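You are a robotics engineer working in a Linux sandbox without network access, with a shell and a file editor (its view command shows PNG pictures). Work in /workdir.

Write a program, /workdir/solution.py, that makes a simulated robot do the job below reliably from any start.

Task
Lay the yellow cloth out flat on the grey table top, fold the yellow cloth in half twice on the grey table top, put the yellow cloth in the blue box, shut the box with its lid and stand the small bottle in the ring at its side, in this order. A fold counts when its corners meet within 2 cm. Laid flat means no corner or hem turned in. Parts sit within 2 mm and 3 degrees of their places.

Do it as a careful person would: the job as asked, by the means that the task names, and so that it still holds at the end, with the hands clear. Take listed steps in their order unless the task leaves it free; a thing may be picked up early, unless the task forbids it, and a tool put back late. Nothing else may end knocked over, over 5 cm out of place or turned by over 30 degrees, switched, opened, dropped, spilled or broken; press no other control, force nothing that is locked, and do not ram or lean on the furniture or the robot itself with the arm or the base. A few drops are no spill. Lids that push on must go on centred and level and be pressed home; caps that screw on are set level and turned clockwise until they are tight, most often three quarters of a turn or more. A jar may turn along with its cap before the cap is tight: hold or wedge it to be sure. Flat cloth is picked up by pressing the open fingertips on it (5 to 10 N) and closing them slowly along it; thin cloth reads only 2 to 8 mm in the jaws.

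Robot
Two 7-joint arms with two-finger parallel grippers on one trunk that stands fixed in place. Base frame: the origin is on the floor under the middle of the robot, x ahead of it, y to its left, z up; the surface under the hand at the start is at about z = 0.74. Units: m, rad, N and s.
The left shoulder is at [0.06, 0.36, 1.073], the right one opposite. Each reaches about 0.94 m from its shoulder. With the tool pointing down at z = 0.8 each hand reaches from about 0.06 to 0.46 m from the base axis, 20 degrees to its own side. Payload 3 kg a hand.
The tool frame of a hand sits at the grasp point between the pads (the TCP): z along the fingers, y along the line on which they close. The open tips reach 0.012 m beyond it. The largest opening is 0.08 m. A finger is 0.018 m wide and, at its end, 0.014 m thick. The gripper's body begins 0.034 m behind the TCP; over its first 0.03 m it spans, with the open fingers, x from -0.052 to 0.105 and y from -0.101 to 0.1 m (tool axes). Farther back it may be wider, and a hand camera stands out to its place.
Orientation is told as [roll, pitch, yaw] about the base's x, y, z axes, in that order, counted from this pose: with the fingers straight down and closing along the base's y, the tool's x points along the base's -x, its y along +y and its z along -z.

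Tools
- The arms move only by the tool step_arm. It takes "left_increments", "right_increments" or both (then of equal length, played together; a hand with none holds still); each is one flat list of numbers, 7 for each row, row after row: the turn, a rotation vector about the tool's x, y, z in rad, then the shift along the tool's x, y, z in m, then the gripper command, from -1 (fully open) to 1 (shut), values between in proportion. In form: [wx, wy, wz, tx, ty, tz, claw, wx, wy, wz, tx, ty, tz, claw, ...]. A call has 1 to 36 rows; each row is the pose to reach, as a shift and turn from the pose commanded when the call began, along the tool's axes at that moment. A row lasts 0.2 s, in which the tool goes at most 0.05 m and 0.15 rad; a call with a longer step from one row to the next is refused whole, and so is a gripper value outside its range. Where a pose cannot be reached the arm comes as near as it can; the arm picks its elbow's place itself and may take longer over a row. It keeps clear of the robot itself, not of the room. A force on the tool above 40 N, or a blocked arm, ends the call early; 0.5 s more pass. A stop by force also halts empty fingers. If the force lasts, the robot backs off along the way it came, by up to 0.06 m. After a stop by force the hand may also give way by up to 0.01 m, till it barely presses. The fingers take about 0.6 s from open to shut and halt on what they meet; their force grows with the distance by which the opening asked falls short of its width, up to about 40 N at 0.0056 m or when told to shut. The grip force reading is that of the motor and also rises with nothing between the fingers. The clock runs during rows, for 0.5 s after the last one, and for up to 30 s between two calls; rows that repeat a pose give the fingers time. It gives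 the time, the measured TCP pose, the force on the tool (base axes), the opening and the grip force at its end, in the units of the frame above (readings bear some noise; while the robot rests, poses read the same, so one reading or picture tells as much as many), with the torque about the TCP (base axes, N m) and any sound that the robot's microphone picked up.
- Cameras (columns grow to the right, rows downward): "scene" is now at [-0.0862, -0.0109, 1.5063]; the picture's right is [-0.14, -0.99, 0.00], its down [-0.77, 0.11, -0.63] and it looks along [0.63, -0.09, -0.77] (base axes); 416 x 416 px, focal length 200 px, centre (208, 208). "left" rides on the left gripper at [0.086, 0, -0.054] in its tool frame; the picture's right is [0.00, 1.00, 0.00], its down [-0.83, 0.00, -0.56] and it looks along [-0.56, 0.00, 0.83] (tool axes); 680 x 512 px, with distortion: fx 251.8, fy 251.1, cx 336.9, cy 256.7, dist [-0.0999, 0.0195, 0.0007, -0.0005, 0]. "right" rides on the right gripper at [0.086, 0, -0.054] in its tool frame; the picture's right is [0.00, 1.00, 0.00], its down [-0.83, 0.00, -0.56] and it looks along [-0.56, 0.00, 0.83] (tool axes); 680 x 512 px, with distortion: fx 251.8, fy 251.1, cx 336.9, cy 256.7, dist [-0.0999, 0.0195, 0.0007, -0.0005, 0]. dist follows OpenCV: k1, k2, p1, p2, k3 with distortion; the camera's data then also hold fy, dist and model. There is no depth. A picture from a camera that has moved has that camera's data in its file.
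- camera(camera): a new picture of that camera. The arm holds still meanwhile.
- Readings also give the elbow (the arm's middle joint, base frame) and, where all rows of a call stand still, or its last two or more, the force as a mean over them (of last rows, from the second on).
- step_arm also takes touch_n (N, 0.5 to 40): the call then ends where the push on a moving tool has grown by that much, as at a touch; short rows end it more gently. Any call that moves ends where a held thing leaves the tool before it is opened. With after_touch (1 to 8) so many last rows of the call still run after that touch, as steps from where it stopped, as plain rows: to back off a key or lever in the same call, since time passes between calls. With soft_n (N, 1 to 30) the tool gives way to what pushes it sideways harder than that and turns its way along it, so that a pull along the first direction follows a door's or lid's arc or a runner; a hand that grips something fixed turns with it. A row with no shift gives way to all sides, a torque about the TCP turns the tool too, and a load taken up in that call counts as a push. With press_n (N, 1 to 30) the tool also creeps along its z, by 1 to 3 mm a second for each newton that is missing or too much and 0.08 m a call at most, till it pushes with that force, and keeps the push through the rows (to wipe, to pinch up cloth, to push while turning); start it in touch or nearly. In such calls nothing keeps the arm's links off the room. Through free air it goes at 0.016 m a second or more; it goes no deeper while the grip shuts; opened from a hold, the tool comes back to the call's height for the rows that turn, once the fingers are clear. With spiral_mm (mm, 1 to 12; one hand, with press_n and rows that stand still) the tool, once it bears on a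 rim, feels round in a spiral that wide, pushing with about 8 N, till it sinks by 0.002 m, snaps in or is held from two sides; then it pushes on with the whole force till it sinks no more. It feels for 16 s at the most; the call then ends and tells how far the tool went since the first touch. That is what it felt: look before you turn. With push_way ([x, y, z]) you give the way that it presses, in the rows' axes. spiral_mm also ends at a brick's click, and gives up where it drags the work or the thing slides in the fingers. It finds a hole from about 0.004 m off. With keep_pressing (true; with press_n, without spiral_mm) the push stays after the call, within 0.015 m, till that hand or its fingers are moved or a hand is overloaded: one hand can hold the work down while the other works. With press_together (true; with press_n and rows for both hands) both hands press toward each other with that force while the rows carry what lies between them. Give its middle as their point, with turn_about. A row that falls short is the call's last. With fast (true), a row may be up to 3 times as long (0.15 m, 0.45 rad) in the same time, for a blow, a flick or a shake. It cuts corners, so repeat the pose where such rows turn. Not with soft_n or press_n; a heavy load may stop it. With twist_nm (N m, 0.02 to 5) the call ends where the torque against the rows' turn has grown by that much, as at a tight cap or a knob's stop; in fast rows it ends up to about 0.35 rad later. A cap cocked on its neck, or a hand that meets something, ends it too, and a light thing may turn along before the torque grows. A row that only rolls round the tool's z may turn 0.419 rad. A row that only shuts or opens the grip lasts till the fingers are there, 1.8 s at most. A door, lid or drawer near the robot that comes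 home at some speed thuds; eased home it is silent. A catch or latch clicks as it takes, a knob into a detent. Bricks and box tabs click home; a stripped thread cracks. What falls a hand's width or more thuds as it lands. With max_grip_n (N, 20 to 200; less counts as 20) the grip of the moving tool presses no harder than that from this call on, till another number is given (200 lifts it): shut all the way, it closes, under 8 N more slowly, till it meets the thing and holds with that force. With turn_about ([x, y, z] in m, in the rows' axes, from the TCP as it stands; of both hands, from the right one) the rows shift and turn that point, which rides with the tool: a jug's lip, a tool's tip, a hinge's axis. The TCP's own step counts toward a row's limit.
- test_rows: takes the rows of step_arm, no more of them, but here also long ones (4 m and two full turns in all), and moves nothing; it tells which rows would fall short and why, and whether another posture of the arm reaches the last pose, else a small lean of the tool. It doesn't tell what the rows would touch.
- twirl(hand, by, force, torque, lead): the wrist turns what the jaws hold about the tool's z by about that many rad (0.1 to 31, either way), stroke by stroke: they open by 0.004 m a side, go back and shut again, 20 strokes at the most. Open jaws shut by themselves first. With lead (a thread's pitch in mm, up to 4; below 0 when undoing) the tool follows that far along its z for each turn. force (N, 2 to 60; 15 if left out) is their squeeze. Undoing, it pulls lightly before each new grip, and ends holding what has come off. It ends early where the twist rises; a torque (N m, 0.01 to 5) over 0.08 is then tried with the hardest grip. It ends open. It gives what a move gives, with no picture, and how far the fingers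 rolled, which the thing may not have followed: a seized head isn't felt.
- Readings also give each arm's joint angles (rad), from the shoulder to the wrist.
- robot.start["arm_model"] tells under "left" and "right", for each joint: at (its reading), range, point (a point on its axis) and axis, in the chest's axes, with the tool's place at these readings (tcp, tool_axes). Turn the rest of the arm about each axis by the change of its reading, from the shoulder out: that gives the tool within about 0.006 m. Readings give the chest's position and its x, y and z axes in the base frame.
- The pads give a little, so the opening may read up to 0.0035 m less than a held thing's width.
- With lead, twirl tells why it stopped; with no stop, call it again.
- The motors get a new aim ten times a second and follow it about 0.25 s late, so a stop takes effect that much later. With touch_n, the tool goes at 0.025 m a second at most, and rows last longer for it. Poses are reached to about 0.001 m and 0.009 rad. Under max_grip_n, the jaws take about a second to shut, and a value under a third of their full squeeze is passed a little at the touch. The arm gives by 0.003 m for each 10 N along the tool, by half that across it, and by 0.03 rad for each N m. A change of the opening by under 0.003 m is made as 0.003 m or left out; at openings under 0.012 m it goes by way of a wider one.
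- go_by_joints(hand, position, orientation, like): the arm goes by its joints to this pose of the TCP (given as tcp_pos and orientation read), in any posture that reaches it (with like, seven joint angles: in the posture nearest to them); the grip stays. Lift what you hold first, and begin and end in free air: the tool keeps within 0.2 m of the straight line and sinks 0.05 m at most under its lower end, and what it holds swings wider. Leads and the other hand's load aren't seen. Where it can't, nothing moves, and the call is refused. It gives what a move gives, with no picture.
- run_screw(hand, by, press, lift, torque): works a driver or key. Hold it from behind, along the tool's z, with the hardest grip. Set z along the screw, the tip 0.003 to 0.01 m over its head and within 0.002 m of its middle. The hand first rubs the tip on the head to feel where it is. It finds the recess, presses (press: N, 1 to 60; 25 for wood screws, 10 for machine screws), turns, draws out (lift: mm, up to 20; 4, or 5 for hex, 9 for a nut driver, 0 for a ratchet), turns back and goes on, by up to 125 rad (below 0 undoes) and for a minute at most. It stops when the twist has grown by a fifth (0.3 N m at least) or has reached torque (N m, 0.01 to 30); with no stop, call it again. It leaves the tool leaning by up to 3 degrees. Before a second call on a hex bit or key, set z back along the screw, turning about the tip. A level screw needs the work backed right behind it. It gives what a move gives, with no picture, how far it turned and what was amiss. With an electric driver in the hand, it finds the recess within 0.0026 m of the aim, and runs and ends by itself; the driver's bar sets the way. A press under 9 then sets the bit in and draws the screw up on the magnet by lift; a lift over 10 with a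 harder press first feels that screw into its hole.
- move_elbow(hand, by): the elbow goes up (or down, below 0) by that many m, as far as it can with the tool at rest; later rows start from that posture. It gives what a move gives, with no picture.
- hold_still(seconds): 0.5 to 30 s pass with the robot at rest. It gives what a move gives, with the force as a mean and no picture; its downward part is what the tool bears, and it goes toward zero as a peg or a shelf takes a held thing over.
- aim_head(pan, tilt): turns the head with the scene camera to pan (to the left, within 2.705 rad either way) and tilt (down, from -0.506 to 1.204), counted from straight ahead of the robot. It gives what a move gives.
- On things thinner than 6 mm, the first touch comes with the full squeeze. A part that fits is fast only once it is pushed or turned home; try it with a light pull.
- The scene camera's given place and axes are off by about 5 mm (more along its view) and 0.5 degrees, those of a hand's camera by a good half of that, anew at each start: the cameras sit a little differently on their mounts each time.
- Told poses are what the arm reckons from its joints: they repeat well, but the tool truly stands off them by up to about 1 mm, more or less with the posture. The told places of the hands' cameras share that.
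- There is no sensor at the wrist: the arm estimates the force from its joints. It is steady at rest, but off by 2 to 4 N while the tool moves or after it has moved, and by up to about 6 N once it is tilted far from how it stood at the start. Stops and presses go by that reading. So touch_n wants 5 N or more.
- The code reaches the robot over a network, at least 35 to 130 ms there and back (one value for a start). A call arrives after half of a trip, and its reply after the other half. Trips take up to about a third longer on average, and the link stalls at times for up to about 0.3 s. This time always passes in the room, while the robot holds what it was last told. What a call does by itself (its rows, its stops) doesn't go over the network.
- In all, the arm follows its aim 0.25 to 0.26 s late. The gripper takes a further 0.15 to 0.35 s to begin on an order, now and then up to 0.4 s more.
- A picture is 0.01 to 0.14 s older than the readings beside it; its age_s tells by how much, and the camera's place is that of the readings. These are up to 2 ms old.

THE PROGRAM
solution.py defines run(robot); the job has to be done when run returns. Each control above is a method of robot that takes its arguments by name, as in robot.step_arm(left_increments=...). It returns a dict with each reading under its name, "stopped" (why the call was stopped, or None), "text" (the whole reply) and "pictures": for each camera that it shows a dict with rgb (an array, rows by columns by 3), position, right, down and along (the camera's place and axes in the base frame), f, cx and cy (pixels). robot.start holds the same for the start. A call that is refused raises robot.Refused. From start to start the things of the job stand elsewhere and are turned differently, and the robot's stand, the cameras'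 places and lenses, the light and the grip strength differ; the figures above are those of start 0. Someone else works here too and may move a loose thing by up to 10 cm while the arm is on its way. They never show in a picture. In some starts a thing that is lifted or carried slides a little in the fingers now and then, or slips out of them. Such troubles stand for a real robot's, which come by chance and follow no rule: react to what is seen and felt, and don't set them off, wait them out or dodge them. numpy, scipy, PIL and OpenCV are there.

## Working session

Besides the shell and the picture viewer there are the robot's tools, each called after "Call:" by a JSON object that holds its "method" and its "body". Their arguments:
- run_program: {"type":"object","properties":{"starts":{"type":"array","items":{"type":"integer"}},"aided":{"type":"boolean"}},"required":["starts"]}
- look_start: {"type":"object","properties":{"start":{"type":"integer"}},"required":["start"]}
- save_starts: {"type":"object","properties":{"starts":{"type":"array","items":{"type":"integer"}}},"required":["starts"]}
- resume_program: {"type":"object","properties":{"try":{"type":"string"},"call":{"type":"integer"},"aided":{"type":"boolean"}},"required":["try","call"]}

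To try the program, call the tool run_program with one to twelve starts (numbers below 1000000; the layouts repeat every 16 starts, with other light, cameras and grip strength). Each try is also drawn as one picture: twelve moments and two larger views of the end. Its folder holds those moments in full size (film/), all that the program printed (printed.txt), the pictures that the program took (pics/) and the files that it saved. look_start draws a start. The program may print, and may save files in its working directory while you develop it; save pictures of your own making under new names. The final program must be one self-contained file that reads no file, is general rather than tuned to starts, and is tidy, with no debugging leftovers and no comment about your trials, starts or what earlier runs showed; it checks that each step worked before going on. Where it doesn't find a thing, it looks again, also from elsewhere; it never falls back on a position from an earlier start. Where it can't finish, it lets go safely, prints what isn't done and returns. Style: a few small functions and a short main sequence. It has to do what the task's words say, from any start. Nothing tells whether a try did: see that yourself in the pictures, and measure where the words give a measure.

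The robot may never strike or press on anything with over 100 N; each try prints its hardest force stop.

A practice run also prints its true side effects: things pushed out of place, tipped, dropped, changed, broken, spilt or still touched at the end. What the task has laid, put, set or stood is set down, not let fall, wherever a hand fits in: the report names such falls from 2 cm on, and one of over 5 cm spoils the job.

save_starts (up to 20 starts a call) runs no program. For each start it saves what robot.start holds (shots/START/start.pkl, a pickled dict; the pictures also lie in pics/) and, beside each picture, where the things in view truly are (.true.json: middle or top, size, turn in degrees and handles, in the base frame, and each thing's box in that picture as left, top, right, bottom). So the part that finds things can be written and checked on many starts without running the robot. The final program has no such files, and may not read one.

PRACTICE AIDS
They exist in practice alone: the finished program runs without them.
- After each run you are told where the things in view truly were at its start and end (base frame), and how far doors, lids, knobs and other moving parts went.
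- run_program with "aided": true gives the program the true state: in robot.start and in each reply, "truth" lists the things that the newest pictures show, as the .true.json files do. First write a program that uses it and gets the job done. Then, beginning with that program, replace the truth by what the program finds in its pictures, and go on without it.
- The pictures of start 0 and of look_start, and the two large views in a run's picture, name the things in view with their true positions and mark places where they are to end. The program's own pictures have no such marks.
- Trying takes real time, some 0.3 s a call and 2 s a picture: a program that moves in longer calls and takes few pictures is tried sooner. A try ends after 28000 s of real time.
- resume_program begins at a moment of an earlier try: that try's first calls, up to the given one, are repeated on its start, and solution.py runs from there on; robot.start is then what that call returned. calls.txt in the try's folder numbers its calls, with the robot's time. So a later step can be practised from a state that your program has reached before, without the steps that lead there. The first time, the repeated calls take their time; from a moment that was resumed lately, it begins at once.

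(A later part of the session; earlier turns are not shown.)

View /tmp/m.png

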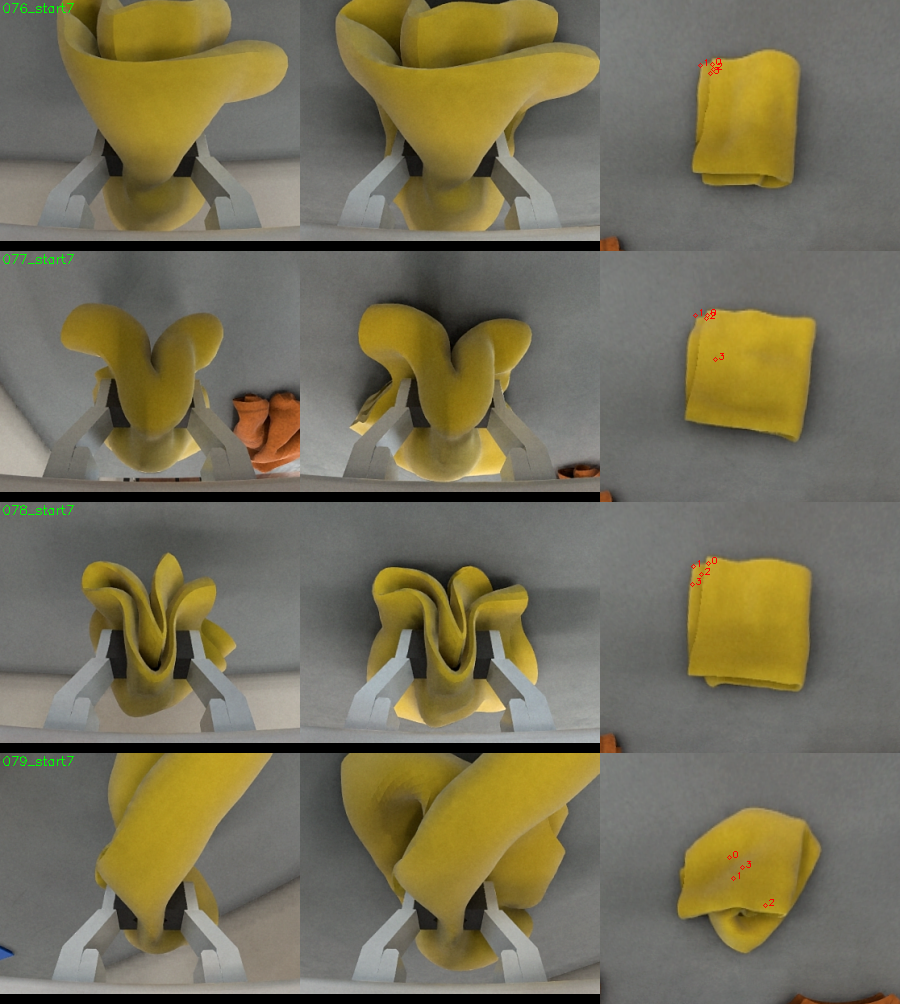

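```bash
cd /workdir && cat build.sh && wc -l src/* && cat src/a_core.py src/b_see.py
```

```text
#!/bin/bash
cd /workdir; cat src/[a-f]_*.py src/z_debug.py "$@" > solution.py; (cd /tmp; python -c "
import sys; sys.path.insert(0,'/workdir'); import solution")
  202 src/a_core.py
  183 src/b_see.py
   77 src/c_find.py
  298 src/d_cloth.py
  150 src/e_rigid.py
   40 src/f_main.py
   56 src/z_debug.py
 1006 total
"""Lay the yellow cloth flat, fold it twice, box it, shut the box and stand the bottle in the ring.

A pose is [x, y, z, yaw, lean about x, lean about y], with the jaws' gap as an optional seventh number.
"""
from contextlib import suppress

import cv2
import numpy as np
from scipy.optimize import least_squares
from scipy.spatial.transform import Rotation

PI = np.pi
SIDE = {"left": 1, "right": -1}
OTHER = {"left": "right", "right": "left"}
DOWN = np.diag([-1.0, 1.0, -1.0])
TABLE = 0.74
CLOTH, LAYER = 0.272, 0.0044
ROOM, GAP = 0.375, 0.03
BOX, BOX_RIM = 0.186, 0.785
LID_ON_TABLE, LID_ON_BOX, KNOB_Z, KNOB = 0.749, 0.788, 0.767, 0.028
RING_PLACE, RING_RADIUS, RING_RIM = np.array([0.111, -0.055]), 0.0197, 0.771
CAP_Z, CAP_IN_RING, BOTTLE = 0.818, 0.822, 0.029
DICE = np.random.default_rng(0)


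class Failed(Exception):
    """A step did not work out."""


class Slipped(Failed):
    """The fingers lost what they held."""


# ---------------------------------------------------------------- geometry

def wrap(angle, period=2 * PI):
    return (angle + period / 2) % period - period / 2


def unit(angle):
    return np.array([np.cos(angle), np.sin(angle)])


def bearing(vector):
    return np.arctan2(vector[1], vector[0])


def norm(vectors):
    return np.linalg.norm(vectors, axis=-1)


def axes(pose):
    lean, yaw = Rotation.from_rotvec([pose[4], pose[5], 0]), Rotation.from_euler("z", pose[3])
    return (lean * yaw).as_matrix() @ DOWN


def outward(hand, xy):
    """The level vector from a hand's shoulder to a point."""
    return np.asarray(xy[:2]) - [0.06, 0.36 * SIDE[hand]]


def lean_needed(hand, xy, z):
    """How far the tool has to tilt away from the shoulder to reach a point, or toward it to keep the elbow in front."""
    t = np.arange(-15, 51) / 50
    out = norm(outward(hand, xy)) - 0.21 * np.sin(t) - 0.088 * np.cos(t)
    up = z - 1.073 + 0.21 * np.cos(t) - 0.088 * np.sin(t)
    return t[np.argmin(np.maximum(np.hypot(out, up), 0.705) - np.minimum(out, 0.36) + abs(t) / 1000)]


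def aim(hand, xy, z, yaw, gap=None, lean=None, toward=None):
    """The pose at a point, its fingers tilted toward a bearing (by default as the reach demands)."""
    lean = lean_needed(hand, xy, z) if lean is None else lean
    toward = bearing(outward(hand, xy)) if toward is None else toward
    return np.r_[xy[:2], z, yaw, lean * unit(toward - PI / 2), [] if gap is None else gap]


def in_range(hand, xy, yaw):
    """The equal of a yaw that the wrist can turn to."""
    mid = bearing(outward(hand, xy)) - SIDE[hand] * PI / 4
    return mid + wrap(yaw - mid)


def parked(hand):
    return aim(hand, [0.55, 0.42 * SIDE[hand]], 1.05, 0, 0.08)


def raised(pose, height):
    return np.r_[pose[:2], pose[2] + height, pose[3:]]


def spun(vectors, angle):
    return vectors @ np.array([unit(angle), unit(angle + PI / 2)])


def pose_of(place, frame, near):
    """The pose of a tool frame, with the yaw that lies nearest to a given one."""
    turn = Rotation.from_matrix(frame @ DOWN)
    up = turn.apply([0, 0, 1])
    lean = np.array([-up[1], up[0], 0]) / np.sinc(np.arccos(min(up[2], 1)) / PI)
    yaw = (Rotation.from_rotvec(-lean) * turn).as_rotvec()[2]
    return np.r_[place, near + wrap(yaw - near), lean[:2]]


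# ---------------------------------------------------------------- the arms

class Rig:
    def __init__(self, robot):
        self.robot = robot
        self.state = dict(robot.start)
        self.gap = {h: 0.0 if self.state[h + "_grip_force"] > 3 else self.width(h) for h in SIDE}
        self.mount = np.zeros(6)

    def call(self, control, **arguments):
        try:
            self.state.update(getattr(self.robot, control)(**arguments))
        except self.robot.Refused as why:
            raise Failed(f"{control} was refused: {why}") from why

    def width(self, hand):
        return self.state[hand + "_grip_width"]

    def pose(self, hand):
        place = self.state[hand + "_tcp_pos"]
        frame = Rotation.from_euler("xyz", self.state[hand + "_orientation"]).as_matrix() @ DOWN
        return pose_of(place, frame, bearing(outward(hand, place)) + SIDE[hand] * self.state[hand + "_joint angles"][6])

    def holds(self, hand):
        return self.gap[hand] == 0 and self.width(hand) > 0.0012

    def rows(self, hand, path):
        here = self.pose(hand)
        back = axes(here).T
        return [float(v) for p in path for v in
                (*Rotation.from_matrix(back @ axes(p)).as_rotvec(), *(back @ (p[:3] - here[:3])), 1 - p[6] / 0.04)]

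    def play(self, paths, **options):
        """Play rows of poses with gaps. Returns whether a touch ended them; any other early end is a failure."""
        count = len(next(iter(paths.values())))
        for part in np.array_split(np.arange(count), -(-count // 36)):
            rows = {h + "_increments": self.rows(h, [path[i] for i in part]) for h, path in paths.items()}
            self.call("step_arm", **rows, **options)
            self.gap.update({h: path[part[-1]][6] for h, path in paths.items()})
            stopped = self.state["stopped"]
            if stopped and "left the tool" in stopped:
                raise Slipped("what was held left the fingers")
            if stopped and "touch_n" in options:
                return True
            if stopped:
                raise Failed(stopped.split(";")[0])
            if "press_n" not in options and max(norm(self.pose(h)[:3] - paths[h][part[-1]][:3]) for h in paths) > 0.025:
                raise Failed("an arm fell short of its aim")
        return False

    def move(self, goals, step=0.04, hold=0, **options):
        """Move each hand in straight legs through its list of poses, the hands in step."""
        at = {h: np.r_[self.pose(h), self.gap[h]] for h in goals}
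        paths = {h: [] for h in goals}
        for leg in zip(*goals.values()):
            to = {h: np.r_[p, at[h][len(p):]] for h, p in zip(goals, leg)}
            count = max(max(norm((to[h] - at[h])[:3]) / step, norm((to[h] - at[h])[3:6]) / 0.125) for h in goals)
            for h in goals:
                paths[h] += list(np.linspace(at[h], to[h], int(count + 1.98))[1:])
            at = to
        return self.play({h: path + [at[h]] * (hold if path else 1) for h, path in paths.items()}, **options)

    def go(self, hand, *poses, **options):
        return self.move({hand: poses}, **options)

    def jaws(self, hands, gap, rows=1, hold=3, **options):
        steps = {h: [*np.linspace(self.gap[h], gap, rows + 1)[1:], *[gap] * hold] for h in hands}
        return self.play({h: [np.r_[self.pose(h), g] for g in steps[h]] for h in hands}, **options)

    def untwist(self, hand):
        """Bring the elbow back above the line from the shoulder to the hand, the tool staying where it is."""
        pose, like = self.pose(hand), np.array(self.state[hand + "_joint angles"])
        if abs(like[2]) > 0.35:
            like[[0, 2, 4]] = -SIDE[hand] * bearing(outward(hand, pose)), 0, 0
            like[6] = SIDE[hand] * (pose[3] - bearing(outward(hand, pose)))
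            with suppress(Failed):
                self.call("go_by_joints", hand=hand, position=pose[:3].tolist(), like=like.tolist(),
                          orientation=self.state[hand + "_orientation"])

    def travel(self, goals):
        """Take empty hands to their poses at a height that clears the things on the table; an idle hand makes room."""
        def high(pose):
            return raised(pose, max(0, 0.9 - pose[2]))
        for hand in set(SIDE) - set(goals):
            if SIDE[hand] * self.pose(hand)[1] < min(0.37, 0.33 + SIDE[hand] * goals[OTHER[hand]][1]):
                goals = {**goals, hand: parked(hand)}
        if any(self.pose(h)[2] < 0.89 for h in goals):
            self.move({h: [high(self.pose(h))] for h in goals})
        for hand in goals:
            self.untwist(hand)
        self.move({h: [high(pose), pose] for h, pose in goals.items()}, step=0.048)

    def park(self, *hands):
        self.travel({h: parked(h) for h in hands})

    def picture(self, camera):
        pic = self.robot.camera(camera=camera)["pictures"][camera]
        pic = {**pic, **{key: np.array(pic[key], float) for key in ("position", "right", "down", "along")}}
        return remounted(pic, self.mount) if camera == "right" else pic


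# ---------------------------------------------------------------- seeing

def project(pic, points):
    offset = points - pic["position"]
    depth = np.maximum(offset @ pic["along"], 1e-3)
    x, y = offset @ pic["right"] / depth, offset @ pic["down"] / depth
    k1, k2, p1, p2, k3 = pic.get("dist", np.zeros(5))
    r2 = x * x + y * y
    bulge = 1 + r2 * (k1 + r2 * (k2 + r2 * k3))
    u = pic["f"] * (x * bulge + 2 * p1 * x * y + p2 * (r2 + 2 * x * x)) + pic["cx"]
    v = pic.get("fy", pic["f"]) * (y * bulge + p1 * (r2 + 2 * y * y) + 2 * p2 * x * y) + pic["cy"]
    return np.where(r2 < 4, [u, v], -100).astype(np.float32)


def camera_axes(pic):
    return np.array([pic["right"], pic["down"], pic["along"]])


def remounted(pic, mount):
    """A picture whose camera is shifted and turned a little along its own axes."""
    frame = camera_axes(pic)
    right, down, along = Rotation.from_rotvec(mount[3:]).as_matrix().T @ frame
    return {**pic, "position": pic["position"] + mount[:3] @ frame, "right": right, "down": down, "along": along}


def swung(pic, point, normal):
    """A picture whose camera is swung about a point so that a plane's normal is up, and the way back into space."""
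    turn = Rotation.align_vectors([[0, 0, 1]], [normal])[0]
    pic = {**pic, **{key: turn.apply(pic[key]) for key in ("right", "down", "along")},
           "position": point + turn.apply(pic["position"] - point)}
    return pic, lambda xy: point + (xy - point[:2]) @ turn.as_matrix()[:2]


class Plan:
    """A picture redrawn as a map of the level plane at height z, with a mask for each colour."""

    def __init__(self, pic, z, centre=(0.61, -0.175), half=(0.39, 0.775), cell=0.002):
        self.pic, self.z, self.cell = pic, z, cell
        self.origin = np.asarray(centre[:2]) - half
        count = (2 * np.broadcast_to(half, 2) / cell).astype(int)
        self.xy = self.origin + cell * np.dstack(np.meshgrid(*map(np.arange, count)))
        u, v = project(pic, np.dstack([self.xy, np.full(count[::-1], z)]))
        self.rgb = cv2.remap(cv2.GaussianBlur(pic["rgb"], (0, 0), 0.7), u, v, cv2.INTER_LINEAR)
        hue, colour, light = cv2.split(cv2.cvtColor(self.rgb.astype(np.float32), cv2.COLOR_RGB2HSV))
        self.seen = (u > 2) & (v > 2) & (u < pic["rgb"].shape[1] - 3) & (v < pic["rgb"].shape[0] - 3)
        self.above_fingers = self.seen & (v < pic["cy"] + 0.31 * pic["f"])
        vivid = self.seen & (colour > 0.42) & (light > 18)
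        self.yellow = vivid & (hue > 34) & (hue < 75) & (colour > 0.5)
        self.orange = vivid & (hue > 10) & (hue < 34) & (colour > 0.55)
        self.red = vivid & ((hue < 9) | (hue > 335))
        self.blue = vivid & (hue > 200) & (hue < 245)

    def outlines(self, mask, holes=False):
        """The outlines of a mask's patches, or of the holes in them, the largest first."""
        found, family = cv2.findContours(mask.astype(np.uint8), cv2.RETR_CCOMP, cv2.CHAIN_APPROX_NONE)
        found = [c[:, 0] for i, c in enumerate(found) if (family[0, i, 3] >= 0) == holes and len(c) > 8]
        return sorted((self.origin + self.cell * c for c in found), key=area, reverse=True)

    def cells(self, xy):
        return np.round((np.asarray(xy)[..., :2] - self.origin) / self.cell).astype(np.int32)

    def at(self, mask, xy):
        column, row = np.moveaxis(np.clip(self.cells(xy), 0, np.array(mask.shape[::-1]) - 1), -1, 0)
        return mask[row, column]

    def filled(self, *outlines):
        return cv2.fillPoly(np.zeros(self.seen.shape, np.uint8), [self.cells(o) for o in outlines], 1)

    def depth(self, mask):
        """How far each cell lies inside a mask."""
        return cv2.distanceTransform(np.pad(mask.astype(np.uint8), 1), cv2.DIST_L2, 5)[1:-1, 1:-1] * self.cell


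def area(outline):
    return cv2.contourArea(outline.astype(np.float32))


def middle(outline):
    m = cv2.moments((outline - outline[0]).astype(np.float32) * 1000)
    return outline[0] + np.array([m["m10"], m["m01"]]) / max(m["m00"], 1e-6) / 1000


def see_cloth(plan):
    patches = plan.outlines(plan.yellow)
    return middle(patches[0]) if patches and area(patches[0]) > 0.003 else None


def see_laundry(plan):
    """The farthest point of the orange laundry in front of the robot."""
    patches = [patch for patch in plan.outlines(plan.orange & (abs(plan.xy[..., 1]) < 0.35)) if area(patch) > 0.01]
    return max(np.vstack(patches), key=lambda xy: xy[0]) if patches else None


def see_knob(plan):
    for hole in plan.outlines(plan.blue, holes=True):
        inside = plan.filled(hole) > 0
        width = min(cv2.minAreaRect(hole.astype(np.float32))[1])
        if 0.022 < width < 0.046 and area(hole) < 0.0024 and plan.yellow[inside].mean() < 0.2:
            return middle(hole)
    return None


def see_cap(plan):
    for patch in plan.outlines(plan.red):
        around = norm(plan.xy - middle(patch)) < 0.025
        if 0.00015 < area(patch) < 0.0015 and plan.orange[around].mean() < 0.1:
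            return middle(patch)
    return None


def see_box(plan):
    """The middle of the open box: the widest blue patch that has no knob."""
    depth = plan.depth(plan.filled(*plan.outlines(plan.blue | plan.yellow))) * (plan.depth(~plan.blue) < 0.1)
    knob = see_knob(plan)
    if knob is not None:
        depth[norm(plan.xy - knob) < 0.14] = 0
    for _ in range(4):
        spot = plan.xy.reshape(-1, 2)[depth.argmax()]
        around = norm(plan.xy - spot)
        if depth.max() > 0.06 and plan.blue[abs(around - 0.085) < 0.005].mean() > 0.4:
            return spot
        depth[around < 0.1] = 0
    return None


def blue_edge(pic, z, centre):
    """Points on the edge of the blue patch around a point, as rays along the camera's axes."""
    plan = Plan(pic, z, centre, 0.17, 0.0006)
    edge = np.vstack([o for o in plan.outlines(plan.blue) if area(o) > 0.002] or [np.zeros((0, 2))])[::3]
    edge = edge[plan.at(plan.depth(plan.seen), edge) > 0.002]
    if len(edge) < 100:
        raise Failed("the blue edges are not in view")
    return edge, (np.c_[edge, np.full(len(edge), z)] - pic["position"]) @ camera_axes(pic).T


def fit_square(pics, guess, free):
    """Fit the box's rim or the lid's plate to the blue edges.

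    The twelve numbers are the square's pose and the camera's mounting error; free lists those to fit
    besides x, y and yaw. A guess without a yaw counts as rough. Also gives the share of the edge that was seen.
    """
    edges, rays = zip(*(blue_edge(pic, guess[2], guess) for pic in pics))
    numbers = np.r_[guess, np.zeros(12 - len(guess))]
    stages = [(0.002, [0, 1, 3, *free]), (0.0006, [0, 1, 3, *free])]
    if len(guess) == 3:
        steps = np.vstack([edge[6:] - edge[:-6] for edge in edges])
        numbers[3] = np.angle(np.exp(4j * bearing(steps.T)).sum()) / 4
        stages.insert(0, (0.008, [0, 1, 3]))

    def misfit(values, which, scale):
        numbers[which] = values
        frame, hits = axes(numbers) @ DOWN, []
        for pic, ray in zip(pics, rays):
            pic = remounted(pic, numbers[6:])
            eye = (pic["position"] - numbers[:3]) @ frame
            ray = ray @ camera_axes(pic) @ frame
            hits.append(eye[:2] - ray[:, :2] * eye[2] / ray[:, 2:])
        off = (abs(np.vstack(hits)).max(1) - BOX / 2) / scale
        return np.r_[scale * np.sign(off) * np.sqrt(np.log1p(off ** 2)), numbers[6:] * [0.3, 0.3, 0.3, 0.2, 0.2, 0.2]]

    for scale, which in stages:
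        left_over = misfit(least_squares(misfit, numbers[which], args=(which, scale), x_scale=0.01).x, which, scale)
    return numbers[:6], numbers[6:], (abs(left_over) < 0.00085).sum() * 0.0018 / (4 * BOX * len(pics))


def fit_ring(pics, box):
    """The middle of the ring, on whichever side of the box it is."""
    plans = [Plan(pic, RING_RIM, box, 0.17, 0.0005) for pic in pics]
    probes = RING_PLACE + 0.013 * unit(np.linspace(-1.5, 1, 9)).T
    yaw = max(box[3] + np.arange(4) * PI / 2, key=lambda a: sum(p.at(p.blue, box[:2] + spun(probes, a)).sum() for p in plans))
    guess, arc = box[:2] + spun(RING_PLACE, yaw), []
    for plan in plans:
        edge = plan.outlines(plan.blue)[0] - guess
        away = guess - plan.pic["position"][:2]
        arc += list(edge[(abs(norm(edge) - RING_RADIUS) < 0.005) & (edge @ away > 0) & (edge @ unit(yaw) > -0.003)])
    if len(arc) < 60:
        raise Failed("the ring is not in view")

    def misfit(shift):
        return np.r_[norm(np.array(arc) - shift) - RING_RADIUS, shift]
    return guess + least_squares(misfit, [0, 0], loss="cauchy", f_scale=0.001, x_scale=0.01).x
```

```bash
cd /workdir && cat src/d_cloth.py
```

```text
# ---------------------------------------------------------------- the cloth

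class Cloth:
    """The cloth's outline as seen from above."""

    def __init__(self, plan):
        self.plan, self.outline = plan, plan.outlines(plan.yellow)[0]
        self.depth = plan.depth(plan.filled(self.outline))
        self.room = plan.depth(~cv2.morphologyEx((plan.blue | plan.orange).astype(np.uint8), cv2.MORPH_OPEN, np.ones((7, 7))).astype(bool))
        hull = cv2.convexHull(self.outline.astype(np.float32))
        self.tips = cv2.approxPolyDP(hull, 0.006, True)[:, 0].astype(float)
        self.frame = cv2.boxPoints(cv2.minAreaRect(hull)).astype(float)
        self.centre = self.frame.mean(0)

    def corner(self, way):
        return self.outline[np.argmax(self.outline @ way)]

    def sides(self):
        """The two sides of the enclosing rectangle as vectors: the one ahead and the one to the left."""
        sides = self.frame - np.roll(self.frame, 1, 0)
        return np.array([max(sides, key=lambda side: side[axis] / norm(side)) for axis in (0, 1)])

    def creases(self, margin):
        """The area of sharp changes of shade more than a margin inside the outline."""
        shade = np.log(cv2.GaussianBlur(self.plan.rgb[..., :2].sum(2, dtype=np.float32), (0, 0), 2) + 9)
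        return np.sum((norm(np.dstack(np.gradient(shade))) > 0.018) & (self.depth > margin)) * self.plan.cell ** 2

    def measures(self, ahead, across, under, over, blunt):
        """Whether it is a rectangle of these sides, give or take, whose corners are all there."""
        excess = norm(self.sides()) - [ahead, across]
        gaps = norm(self.outline[:, None] - self.frame).min(0)
        log("measures", norm(self.sides()), gaps, round(area(self.outline), 4), round(self.creases(0.01) * 1e6), round(self.creases(0.018) * 1e6))
        return excess.min() > -under and excess.max() < over and gaps.max() < blunt and self.creases(blunt) < 0.00015

    def walled_in(self):
        return self.plan.blue[abs(norm(self.plan.xy - self.centre) - 0.09) < 0.01].mean() > 0.3

    def point(self, tip):
        """The angle that the cloth fills at a tip, and the way the tip points."""
        around = norm(self.plan.xy - tip) < 0.04
        inside = self.plan.xy[around & (self.depth > 0)]
        return 2 * PI * len(inside) / around.sum(), bearing(tip - inside.mean(0))

    def spot(self, tip, closing, inset):
        """The place nearest to a tip at which both fingertips stand on the cloth."""
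        xy = self.plan.xy[self.depth > inset + 0.008]
        xy = xy[np.min([self.plan.at(self.depth, xy + s * GAP / 2 * unit(closing)) for s in (-1, 1)], 0) > inset]
        if not len(xy):
            raise Failed("the cloth offers no place to pinch")
        return xy[norm(xy - tip).argmin()]


def hand_for(xy):
    return "left" if xy[1] > 0.1 else "right"


def view_cloth(rig, xy, z=TABLE + 0.004):
    """Look down on the cloth, starting where it is expected."""
    for _ in range(4):
        hand = hand_for(xy)
        out = outward(hand, xy - [0.06, 0])
        rig.travel({hand: aim(hand, xy - [0.06, 0] + out * (np.clip(norm(out), 0.47, 0.76) / norm(out) - 1), 1.05, 0, 0.08, lean=0)})
        plan = Plan(rig.picture(hand), z, xy, 0.34, 0.001)
        seen = see_cloth(plan)
        if seen is not None and norm(seen - xy) < 0.1:
            return Cloth(plan)
        xy = search(rig, "cloth", see_cloth, z) if seen is None else seen
    raise Failed("the cloth cannot be seen well")


def pinch(rig, poses, gap=GAP, layers=1):
    """Press the open fingertips on the cloth and close them along it. Returns how many layers each hand holds."""
    rig.travel({h: np.r_[p[:2], 0.82, p[3:6], gap] for h, p in poses.items()})
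    rig.move({h: [np.r_[p[:2], 0.757 + 0.003 * layers, p[3:6]]] for h, p in poses.items()}, step=0.004, touch_n=10)
    rig.jaws(poses, gap, hold=6, press_n=9)
    try:
        rig.jaws(poses, 0, rows=3, hold=1, press_n=9, max_grip_n=40)
    except Slipped:
        rig.jaws(poses, 0, hold=2, press_n=9)
    rig.move({h: [raised(rig.pose(h), 0.015)] for h in poses}, step=0.015)
    if not all(map(rig.holds, poses)):
        raise Failed("the pinch caught no cloth")
    return max(round(rig.width(h) / LAYER) for h in poses)


def unpinch(rig, hands, gap=0.045):
    rig.jaws(hands, gap, hold=2)
    rig.move({h: [raised(rig.pose(h), 0.06)] for h in hands}, step=0.03)


def hanging_length(rig, camera, top):
    """How much cloth hangs below the fingertips."""
    pic = rig.picture(camera)
    facing, into_space = swung(pic, top, (pic["position"] - top) * [1, 1, 0])
    plan = Plan(facing, top[2], top, 0.42, 0.003)
    plan.yellow &= norm((into_space(plan.xy) - top)[..., :2]) < 0.22
    if see_cloth(plan) is None:
        raise Failed("no cloth hangs from the fingers")
    return np.clip(top[2] - 0.015 - into_space(plan.outlines(plan.yellow)[0])[:, 2].min(), 0.1, 0.36)


def drape(length):
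    """How far on and how high the held end goes while hanging cloth is laid down without sliding."""
    laid = length * np.array([0.05, 0.15, 0.3, 0.48, 0.65, 0.83, 1])
    bend = 0.45 * laid
    height = np.hypot(bend, length - laid) - bend
    return np.c_[np.r_[0, laid + bend * np.arccosh(1 + height / bend)], TABLE + 0.02 + np.r_[length - 0.005, height]]


def best_tip(cloth):
    """The hand and pose that pinch the tip most like a free corner, with a little chance in the choice."""
    def merit(tip):
        room = cloth.plan.at(cloth.room, tip)
        return -abs(cloth.point(tip)[0] - 1.3) + DICE.normal(0, 0.15) - 40 * max(0, 0.04 - room) - 10 * max(0, lean(tip))
    def lean(xy):
        return lean_needed(hand_for(xy), xy, TABLE + 0.016)
    tip = max(cloth.tips, key=merit)
    hand, way = hand_for(tip), cloth.point(tip)[1]
    upright, ahead = -0.25 < lean(tip) <= 0, bearing(outward(hand, tip))
    yaw = ahead + wrap(way - PI / 2 - ahead, PI) if upright else ahead
    xy = cloth.spot(tip, yaw + PI / 2, DICE.uniform(0.01, 0.016))
    return hand, aim(hand, xy, TABLE + 0.016, yaw, lean=0 if upright else lean(xy)), way


def drag_out(rig, cloth, near):
    """Hang the cloth from one tip and draw it out across the free part of the table."""
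    hand, pose, way = best_tip(cloth)
    other, side, x = OTHER[hand], SIDE[hand], near + 0.1
    rig.travel({other: aim(other, [0.62, -0.38 * side], 1.0, side * PI / 2, 0.08, lean=0.95, toward=side * PI / 2)})
    layers = pinch(rig, {hand: pose})
    yaw = 0 if side * np.sin(way - pose[3]) < 0 else -side * PI
    rig.go(hand, aim(hand, pose, 0.95, pose[3]), aim(hand, pose + [0.05, 0, 0, 0, 0, 0], 1.15, pose[3]),
           aim(hand, [x, 0.3 * side], 1.22, yaw), hold=3)
    length = hanging_length(rig, other, rig.pose(hand)[:3])
    log("DRAG", hand, layers, round(length, 3), pose, way)
    path = drape(length) - [length, 0]
    path = np.vstack([path[0] + [-0.09, 0.025], path[:-1] - [0.04, 0], [0, 0.775]])
    rig.go(hand, *(aim(hand, [x, -side * (0.1 + on)], z, yaw) for on, z in path), step=0.025)
    unpinch(rig, [hand])


def best_edge(cloth, near):
    """The flaw of the stretch most like a whole side, the poses that pinch its ends, and whether the cloth lies beyond."""
    def usable(hand, pose):
        fingers = pose[:2] + np.outer([-1, 1], unit(pose[3] + PI / 2)) * (GAP / 2 + 0.007)
        return norm(outward(hand, pose)) < 0.785 and pose[0] > near and cloth.plan.at(cloth.room, fingers).min() > 0.013
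    found = [(np.inf, None, False)]
    for left in cloth.tips:
        for right in cloth.tips:
            along = bearing(left - right)
            if abs(along - PI / 2) > 0.9 or not 0.2 < norm(left - right) < 0.305:
                continue
            poses = {h: aim(h, cloth.spot(tip, along + PI / 2, 0.009), TABLE, along - PI * (h == "left"), lean=0)
                     for h, tip in (("left", left), ("right", right))}
            if norm(poses["left"][:2] - poses["right"][:2]) > 0.17 and all(usable(*item) for item in poses.items()):
                beyond = np.mean((cloth.plan.xy[cloth.depth > 0] - right) @ unit(along - PI / 2) > 0)
                flaw = abs(norm(left - right) - CLOTH) / 0.03 + min(beyond, 1 - beyond) / 0.06
                flaw += sum(max(0, abs(cloth.point(tip)[0] - PI / 2) - 0.15) for tip in (left, right)) / 0.6
                found.append((flaw + DICE.uniform(0, 0.3), poses, beyond > 0.5))
    return min(found, key=lambda edge: edge[0])


def carry_spread(rig, places, wider=0.0, **options):
    """Move both hands side by side through places given as x, z and perhaps a forward lean."""
    span = norm((rig.pose("left") - rig.pose("right"))[:2]) + wider
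    return rig.move({h: [aim(h, [x, SIDE[h] * span / 2], z, -SIDE[h] * PI / 2, None, *lean, toward=0)
                         for x, z, *lean in places] for h in SIDE}, **options)


def hang_spread(rig, poses, near):
    """Lift the cloth by two pinches and stretch it between the hands. Returns how many layers they hold."""
    layers = pinch(rig, poses)
    carry_spread(rig, [(near + 0.08, 0.87), (near + 0.08, 1.1)], step=0.03)
    taut = carry_spread(rig, [(near + 0.08, 1.1)], wider=0.05, step=0.004, touch_n=6)
    carry_spread(rig, [(near + 0.08, 1.1)], wider=-0.006, hold=2)
    log("SPREAD", layers, taut, round(norm(poses["left"][:2] - poses["right"][:2]), 3), round(norm((rig.pose("left") - rig.pose("right"))[:2]), 3))
    return layers


def lay_away(rig, near):
    """Lay the hanging cloth down away from the robot, which leaves its lower end in front."""
    path = drape(hanging_length(rig, "scene", np.array([near + 0.08, 0, 1.1])))
    carry_spread(rig, [(near + 0.01, path[0, 1] + 0.02)], hold=2)
    carry_spread(rig, [(near + min(0.045 + on, 0.24), max(z, 0.78)) for on, z in path], step=0.025)
    unpinch(rig, SIDE)


def lay_flat(rig, near):
    """Lay the cloth that hangs by a whole side toward the robot and smooth out the pinched ridges."""
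    far, path = near + ROOM - 0.08, drape(0.232)
    carry_spread(rig, [(far + 0.015, path[0, 1] + 0.03, 0.8)], hold=3)
    carry_spread(rig, [(far - on, z, max(0, 0.75 - 5.5 * on)) for on, z in path], step=0.025)
    rig.jaws(SIDE, 0, hold=2, press_n=5)
    rig.move({h: [np.r_[rig.pose(h) - [0.013, 0, 0, 0, 0, 0], GAP]] for h in SIDE}, step=0.003, hold=2, press_n=5)
    rig.move({h: [raised(rig.pose(h), 0.06)] for h in SIDE}, step=0.03)


def unfold(rig, cloth, near, dragged):
    """One move toward a flat cloth. Returns whether the move was a drag."""
    flaw, poses, beyond = best_edge(cloth, near)
    fairly_open = area(cloth.outline) > 0.6 * CLOTH ** 2
    log("EDGE", round(flaw, 2), beyond, fairly_open)
    if flaw > 4.5 or not (fairly_open or dragged):
        drag_out(rig, cloth, near)
        return True
    if hang_spread(rig, poses, near) == 1 and flaw < 1.2 and fairly_open and beyond:
        lay_flat(rig, near)
    else:
        lay_away(rig, near)
    return False


def fold(rig, cloth, way, holds, layers):
    """Fold along a way. Each hand holds the edge some distance inward of a corner and takes it to the corner ahead."""
    def poses(corners, *places):
        return {h: [aim(h, corners[h] + holds[h] + on * way, z, in_range(h, corners[h], bearing(holds[h]))) for on, z in places]
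                for h in holds}
    outer = {h: -hold / norm(hold) for h, hold in holds.items()}
    start = {h: cloth.corner(outer[h] - way) for h in holds}
    gap, inset, end, z = {1: (0.029, 0.019, -0.052, 0.772), 2: (0.035, 0.026, -0.053, 0.779)}[layers]
    if pinch(rig, {h: path[0] for h, path in poses(start, (inset, TABLE + 0.016)).items()}, gap, layers) < layers:
        raise Failed("the pinch did not take all layers of the edge")
    rig.move(poses(start, (inset, 0.81), (inset - 0.04, 0.862), (inset + 0.025, 0.85)), step=0.022)
    goal = {h: Cloth(Plan(rig.picture(h), TABLE + 0.004 * layers, start[h] + 0.14 * way, 0.2, 0.001)).corner(outer[h] + way)
            for h in holds}
    log("FOLD", start, goal)
    if max(norm(goal[h] - start[h] - 0.16 * way) for h in holds) > 0.07:
        raise Failed("the far corners are not where they should be")
    rig.move(poses(goal, (end - 0.015, 0.812), (end, z)), step=0.02)
    rig.jaws(holds, 0.045, hold=2)
    rig.move(poses(goal, (end + 0.04, z + 0.002), (end + 0.04, z + 0.05)), step=0.02)


def lift_folded(rig, cloth):
    """Pinch the middle of the folded cloth along its last fold, so that it springs back flat when let go."""
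    pose = aim("right", cloth.centre, TABLE + 0.025, bearing(cloth.sides()[1]))
    return pinch(rig, {"right": pose}, 0.07, layers=4)


def carry_folded(rig, xy, yaw):
    here = rig.pose("right")
    way = (here, here[3]), ([0.64, -0.38], (here[3] + yaw) / 2), (xy, yaw)
    rig.go("right", *(aim("right", at, 0.9, turn) for at, turn in way), step=0.035, hold=1)


def set_folded(rig):
    here = rig.pose("right")
    rig.go("right", np.r_[here[:2], 0.83, here[3:]])
    rig.go("right", np.r_[here[:2], 0.775, here[3:]], step=0.005, touch_n=8)
    unpinch(rig, ["right"], 0.07)


def into_box(rig, cloth, box):
    if lift_folded(rig, cloth) < 4:
        set_folded(rig)
        raise Failed("the pinch did not take all layers")
    carry_folded(rig, box, wrap(box[3], PI / 2))
    seen, _, share = fit_square([rig.picture("right")], box, [])
    log("hover", seen - box, share)
    if share < 0.2 or norm(seen[:2] - box[:2]) > 0.006:
        carry_folded(rig, cloth.centre, bearing(cloth.sides()[1]))
    set_folded(rig)


def out_of_box(rig, cloth, near):
    lift_folded(rig, cloth)
    carry_folded(rig, [near + 0.1, -0.1], 0)
    set_folded(rig)


def box_cloth(rig, known):
    """Look at the cloth and make the move that its shape calls for. Returns whether it lies twice folded in the box."""
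    folds, near = known["folds"], known["near"]
    cloth = view_cloth(rig, known["cloth"], TABLE + (0.004, 0.01, 0.018)[folds])
    log("ROUND", folds, rig.state["clock"])
    known["cloth"], (ahead, left) = cloth.centre, cloth.sides() / norm(cloth.sides())[:, None]
    twice = folds == 2 and cloth.measures(CLOTH / 2, CLOTH / 2, 0.01, 0.025, 0.03)
    if abs(spun(cloth.centre - known["box"][:2], -known["box"][3])).max() < BOX / 2 and cloth.walled_in():
        if twice:
            return True
        known["folds"] = 0
        out_of_box(rig, cloth, near)
    elif twice:
        known["box"] = find_box(rig)
        into_box(rig, cloth, known["box"])
    elif folds and cloth.measures(CLOTH / 2, CLOTH, 0, 0.022, 0.018):
        known["folds"] = 2
        fold(rig, cloth, left, {"right": -0.055 * ahead}, 2)
    elif cloth.measures(CLOTH, CLOTH, 0.002, 0.016, 0.013):
        known["folds"] = 1
        fold(rig, cloth, ahead, {h: -0.014 * SIDE[h] * left for h in SIDE}, 1)
    else:
        known["folds"] = 0
        known["dragged"] = unfold(rig, cloth, near, known["dragged"])
    known["cloth"] = np.mean([rig.pose(h)[:2] for h in SIDE if rig.pose(h)[2] < 0.9], 0)
    return False
```

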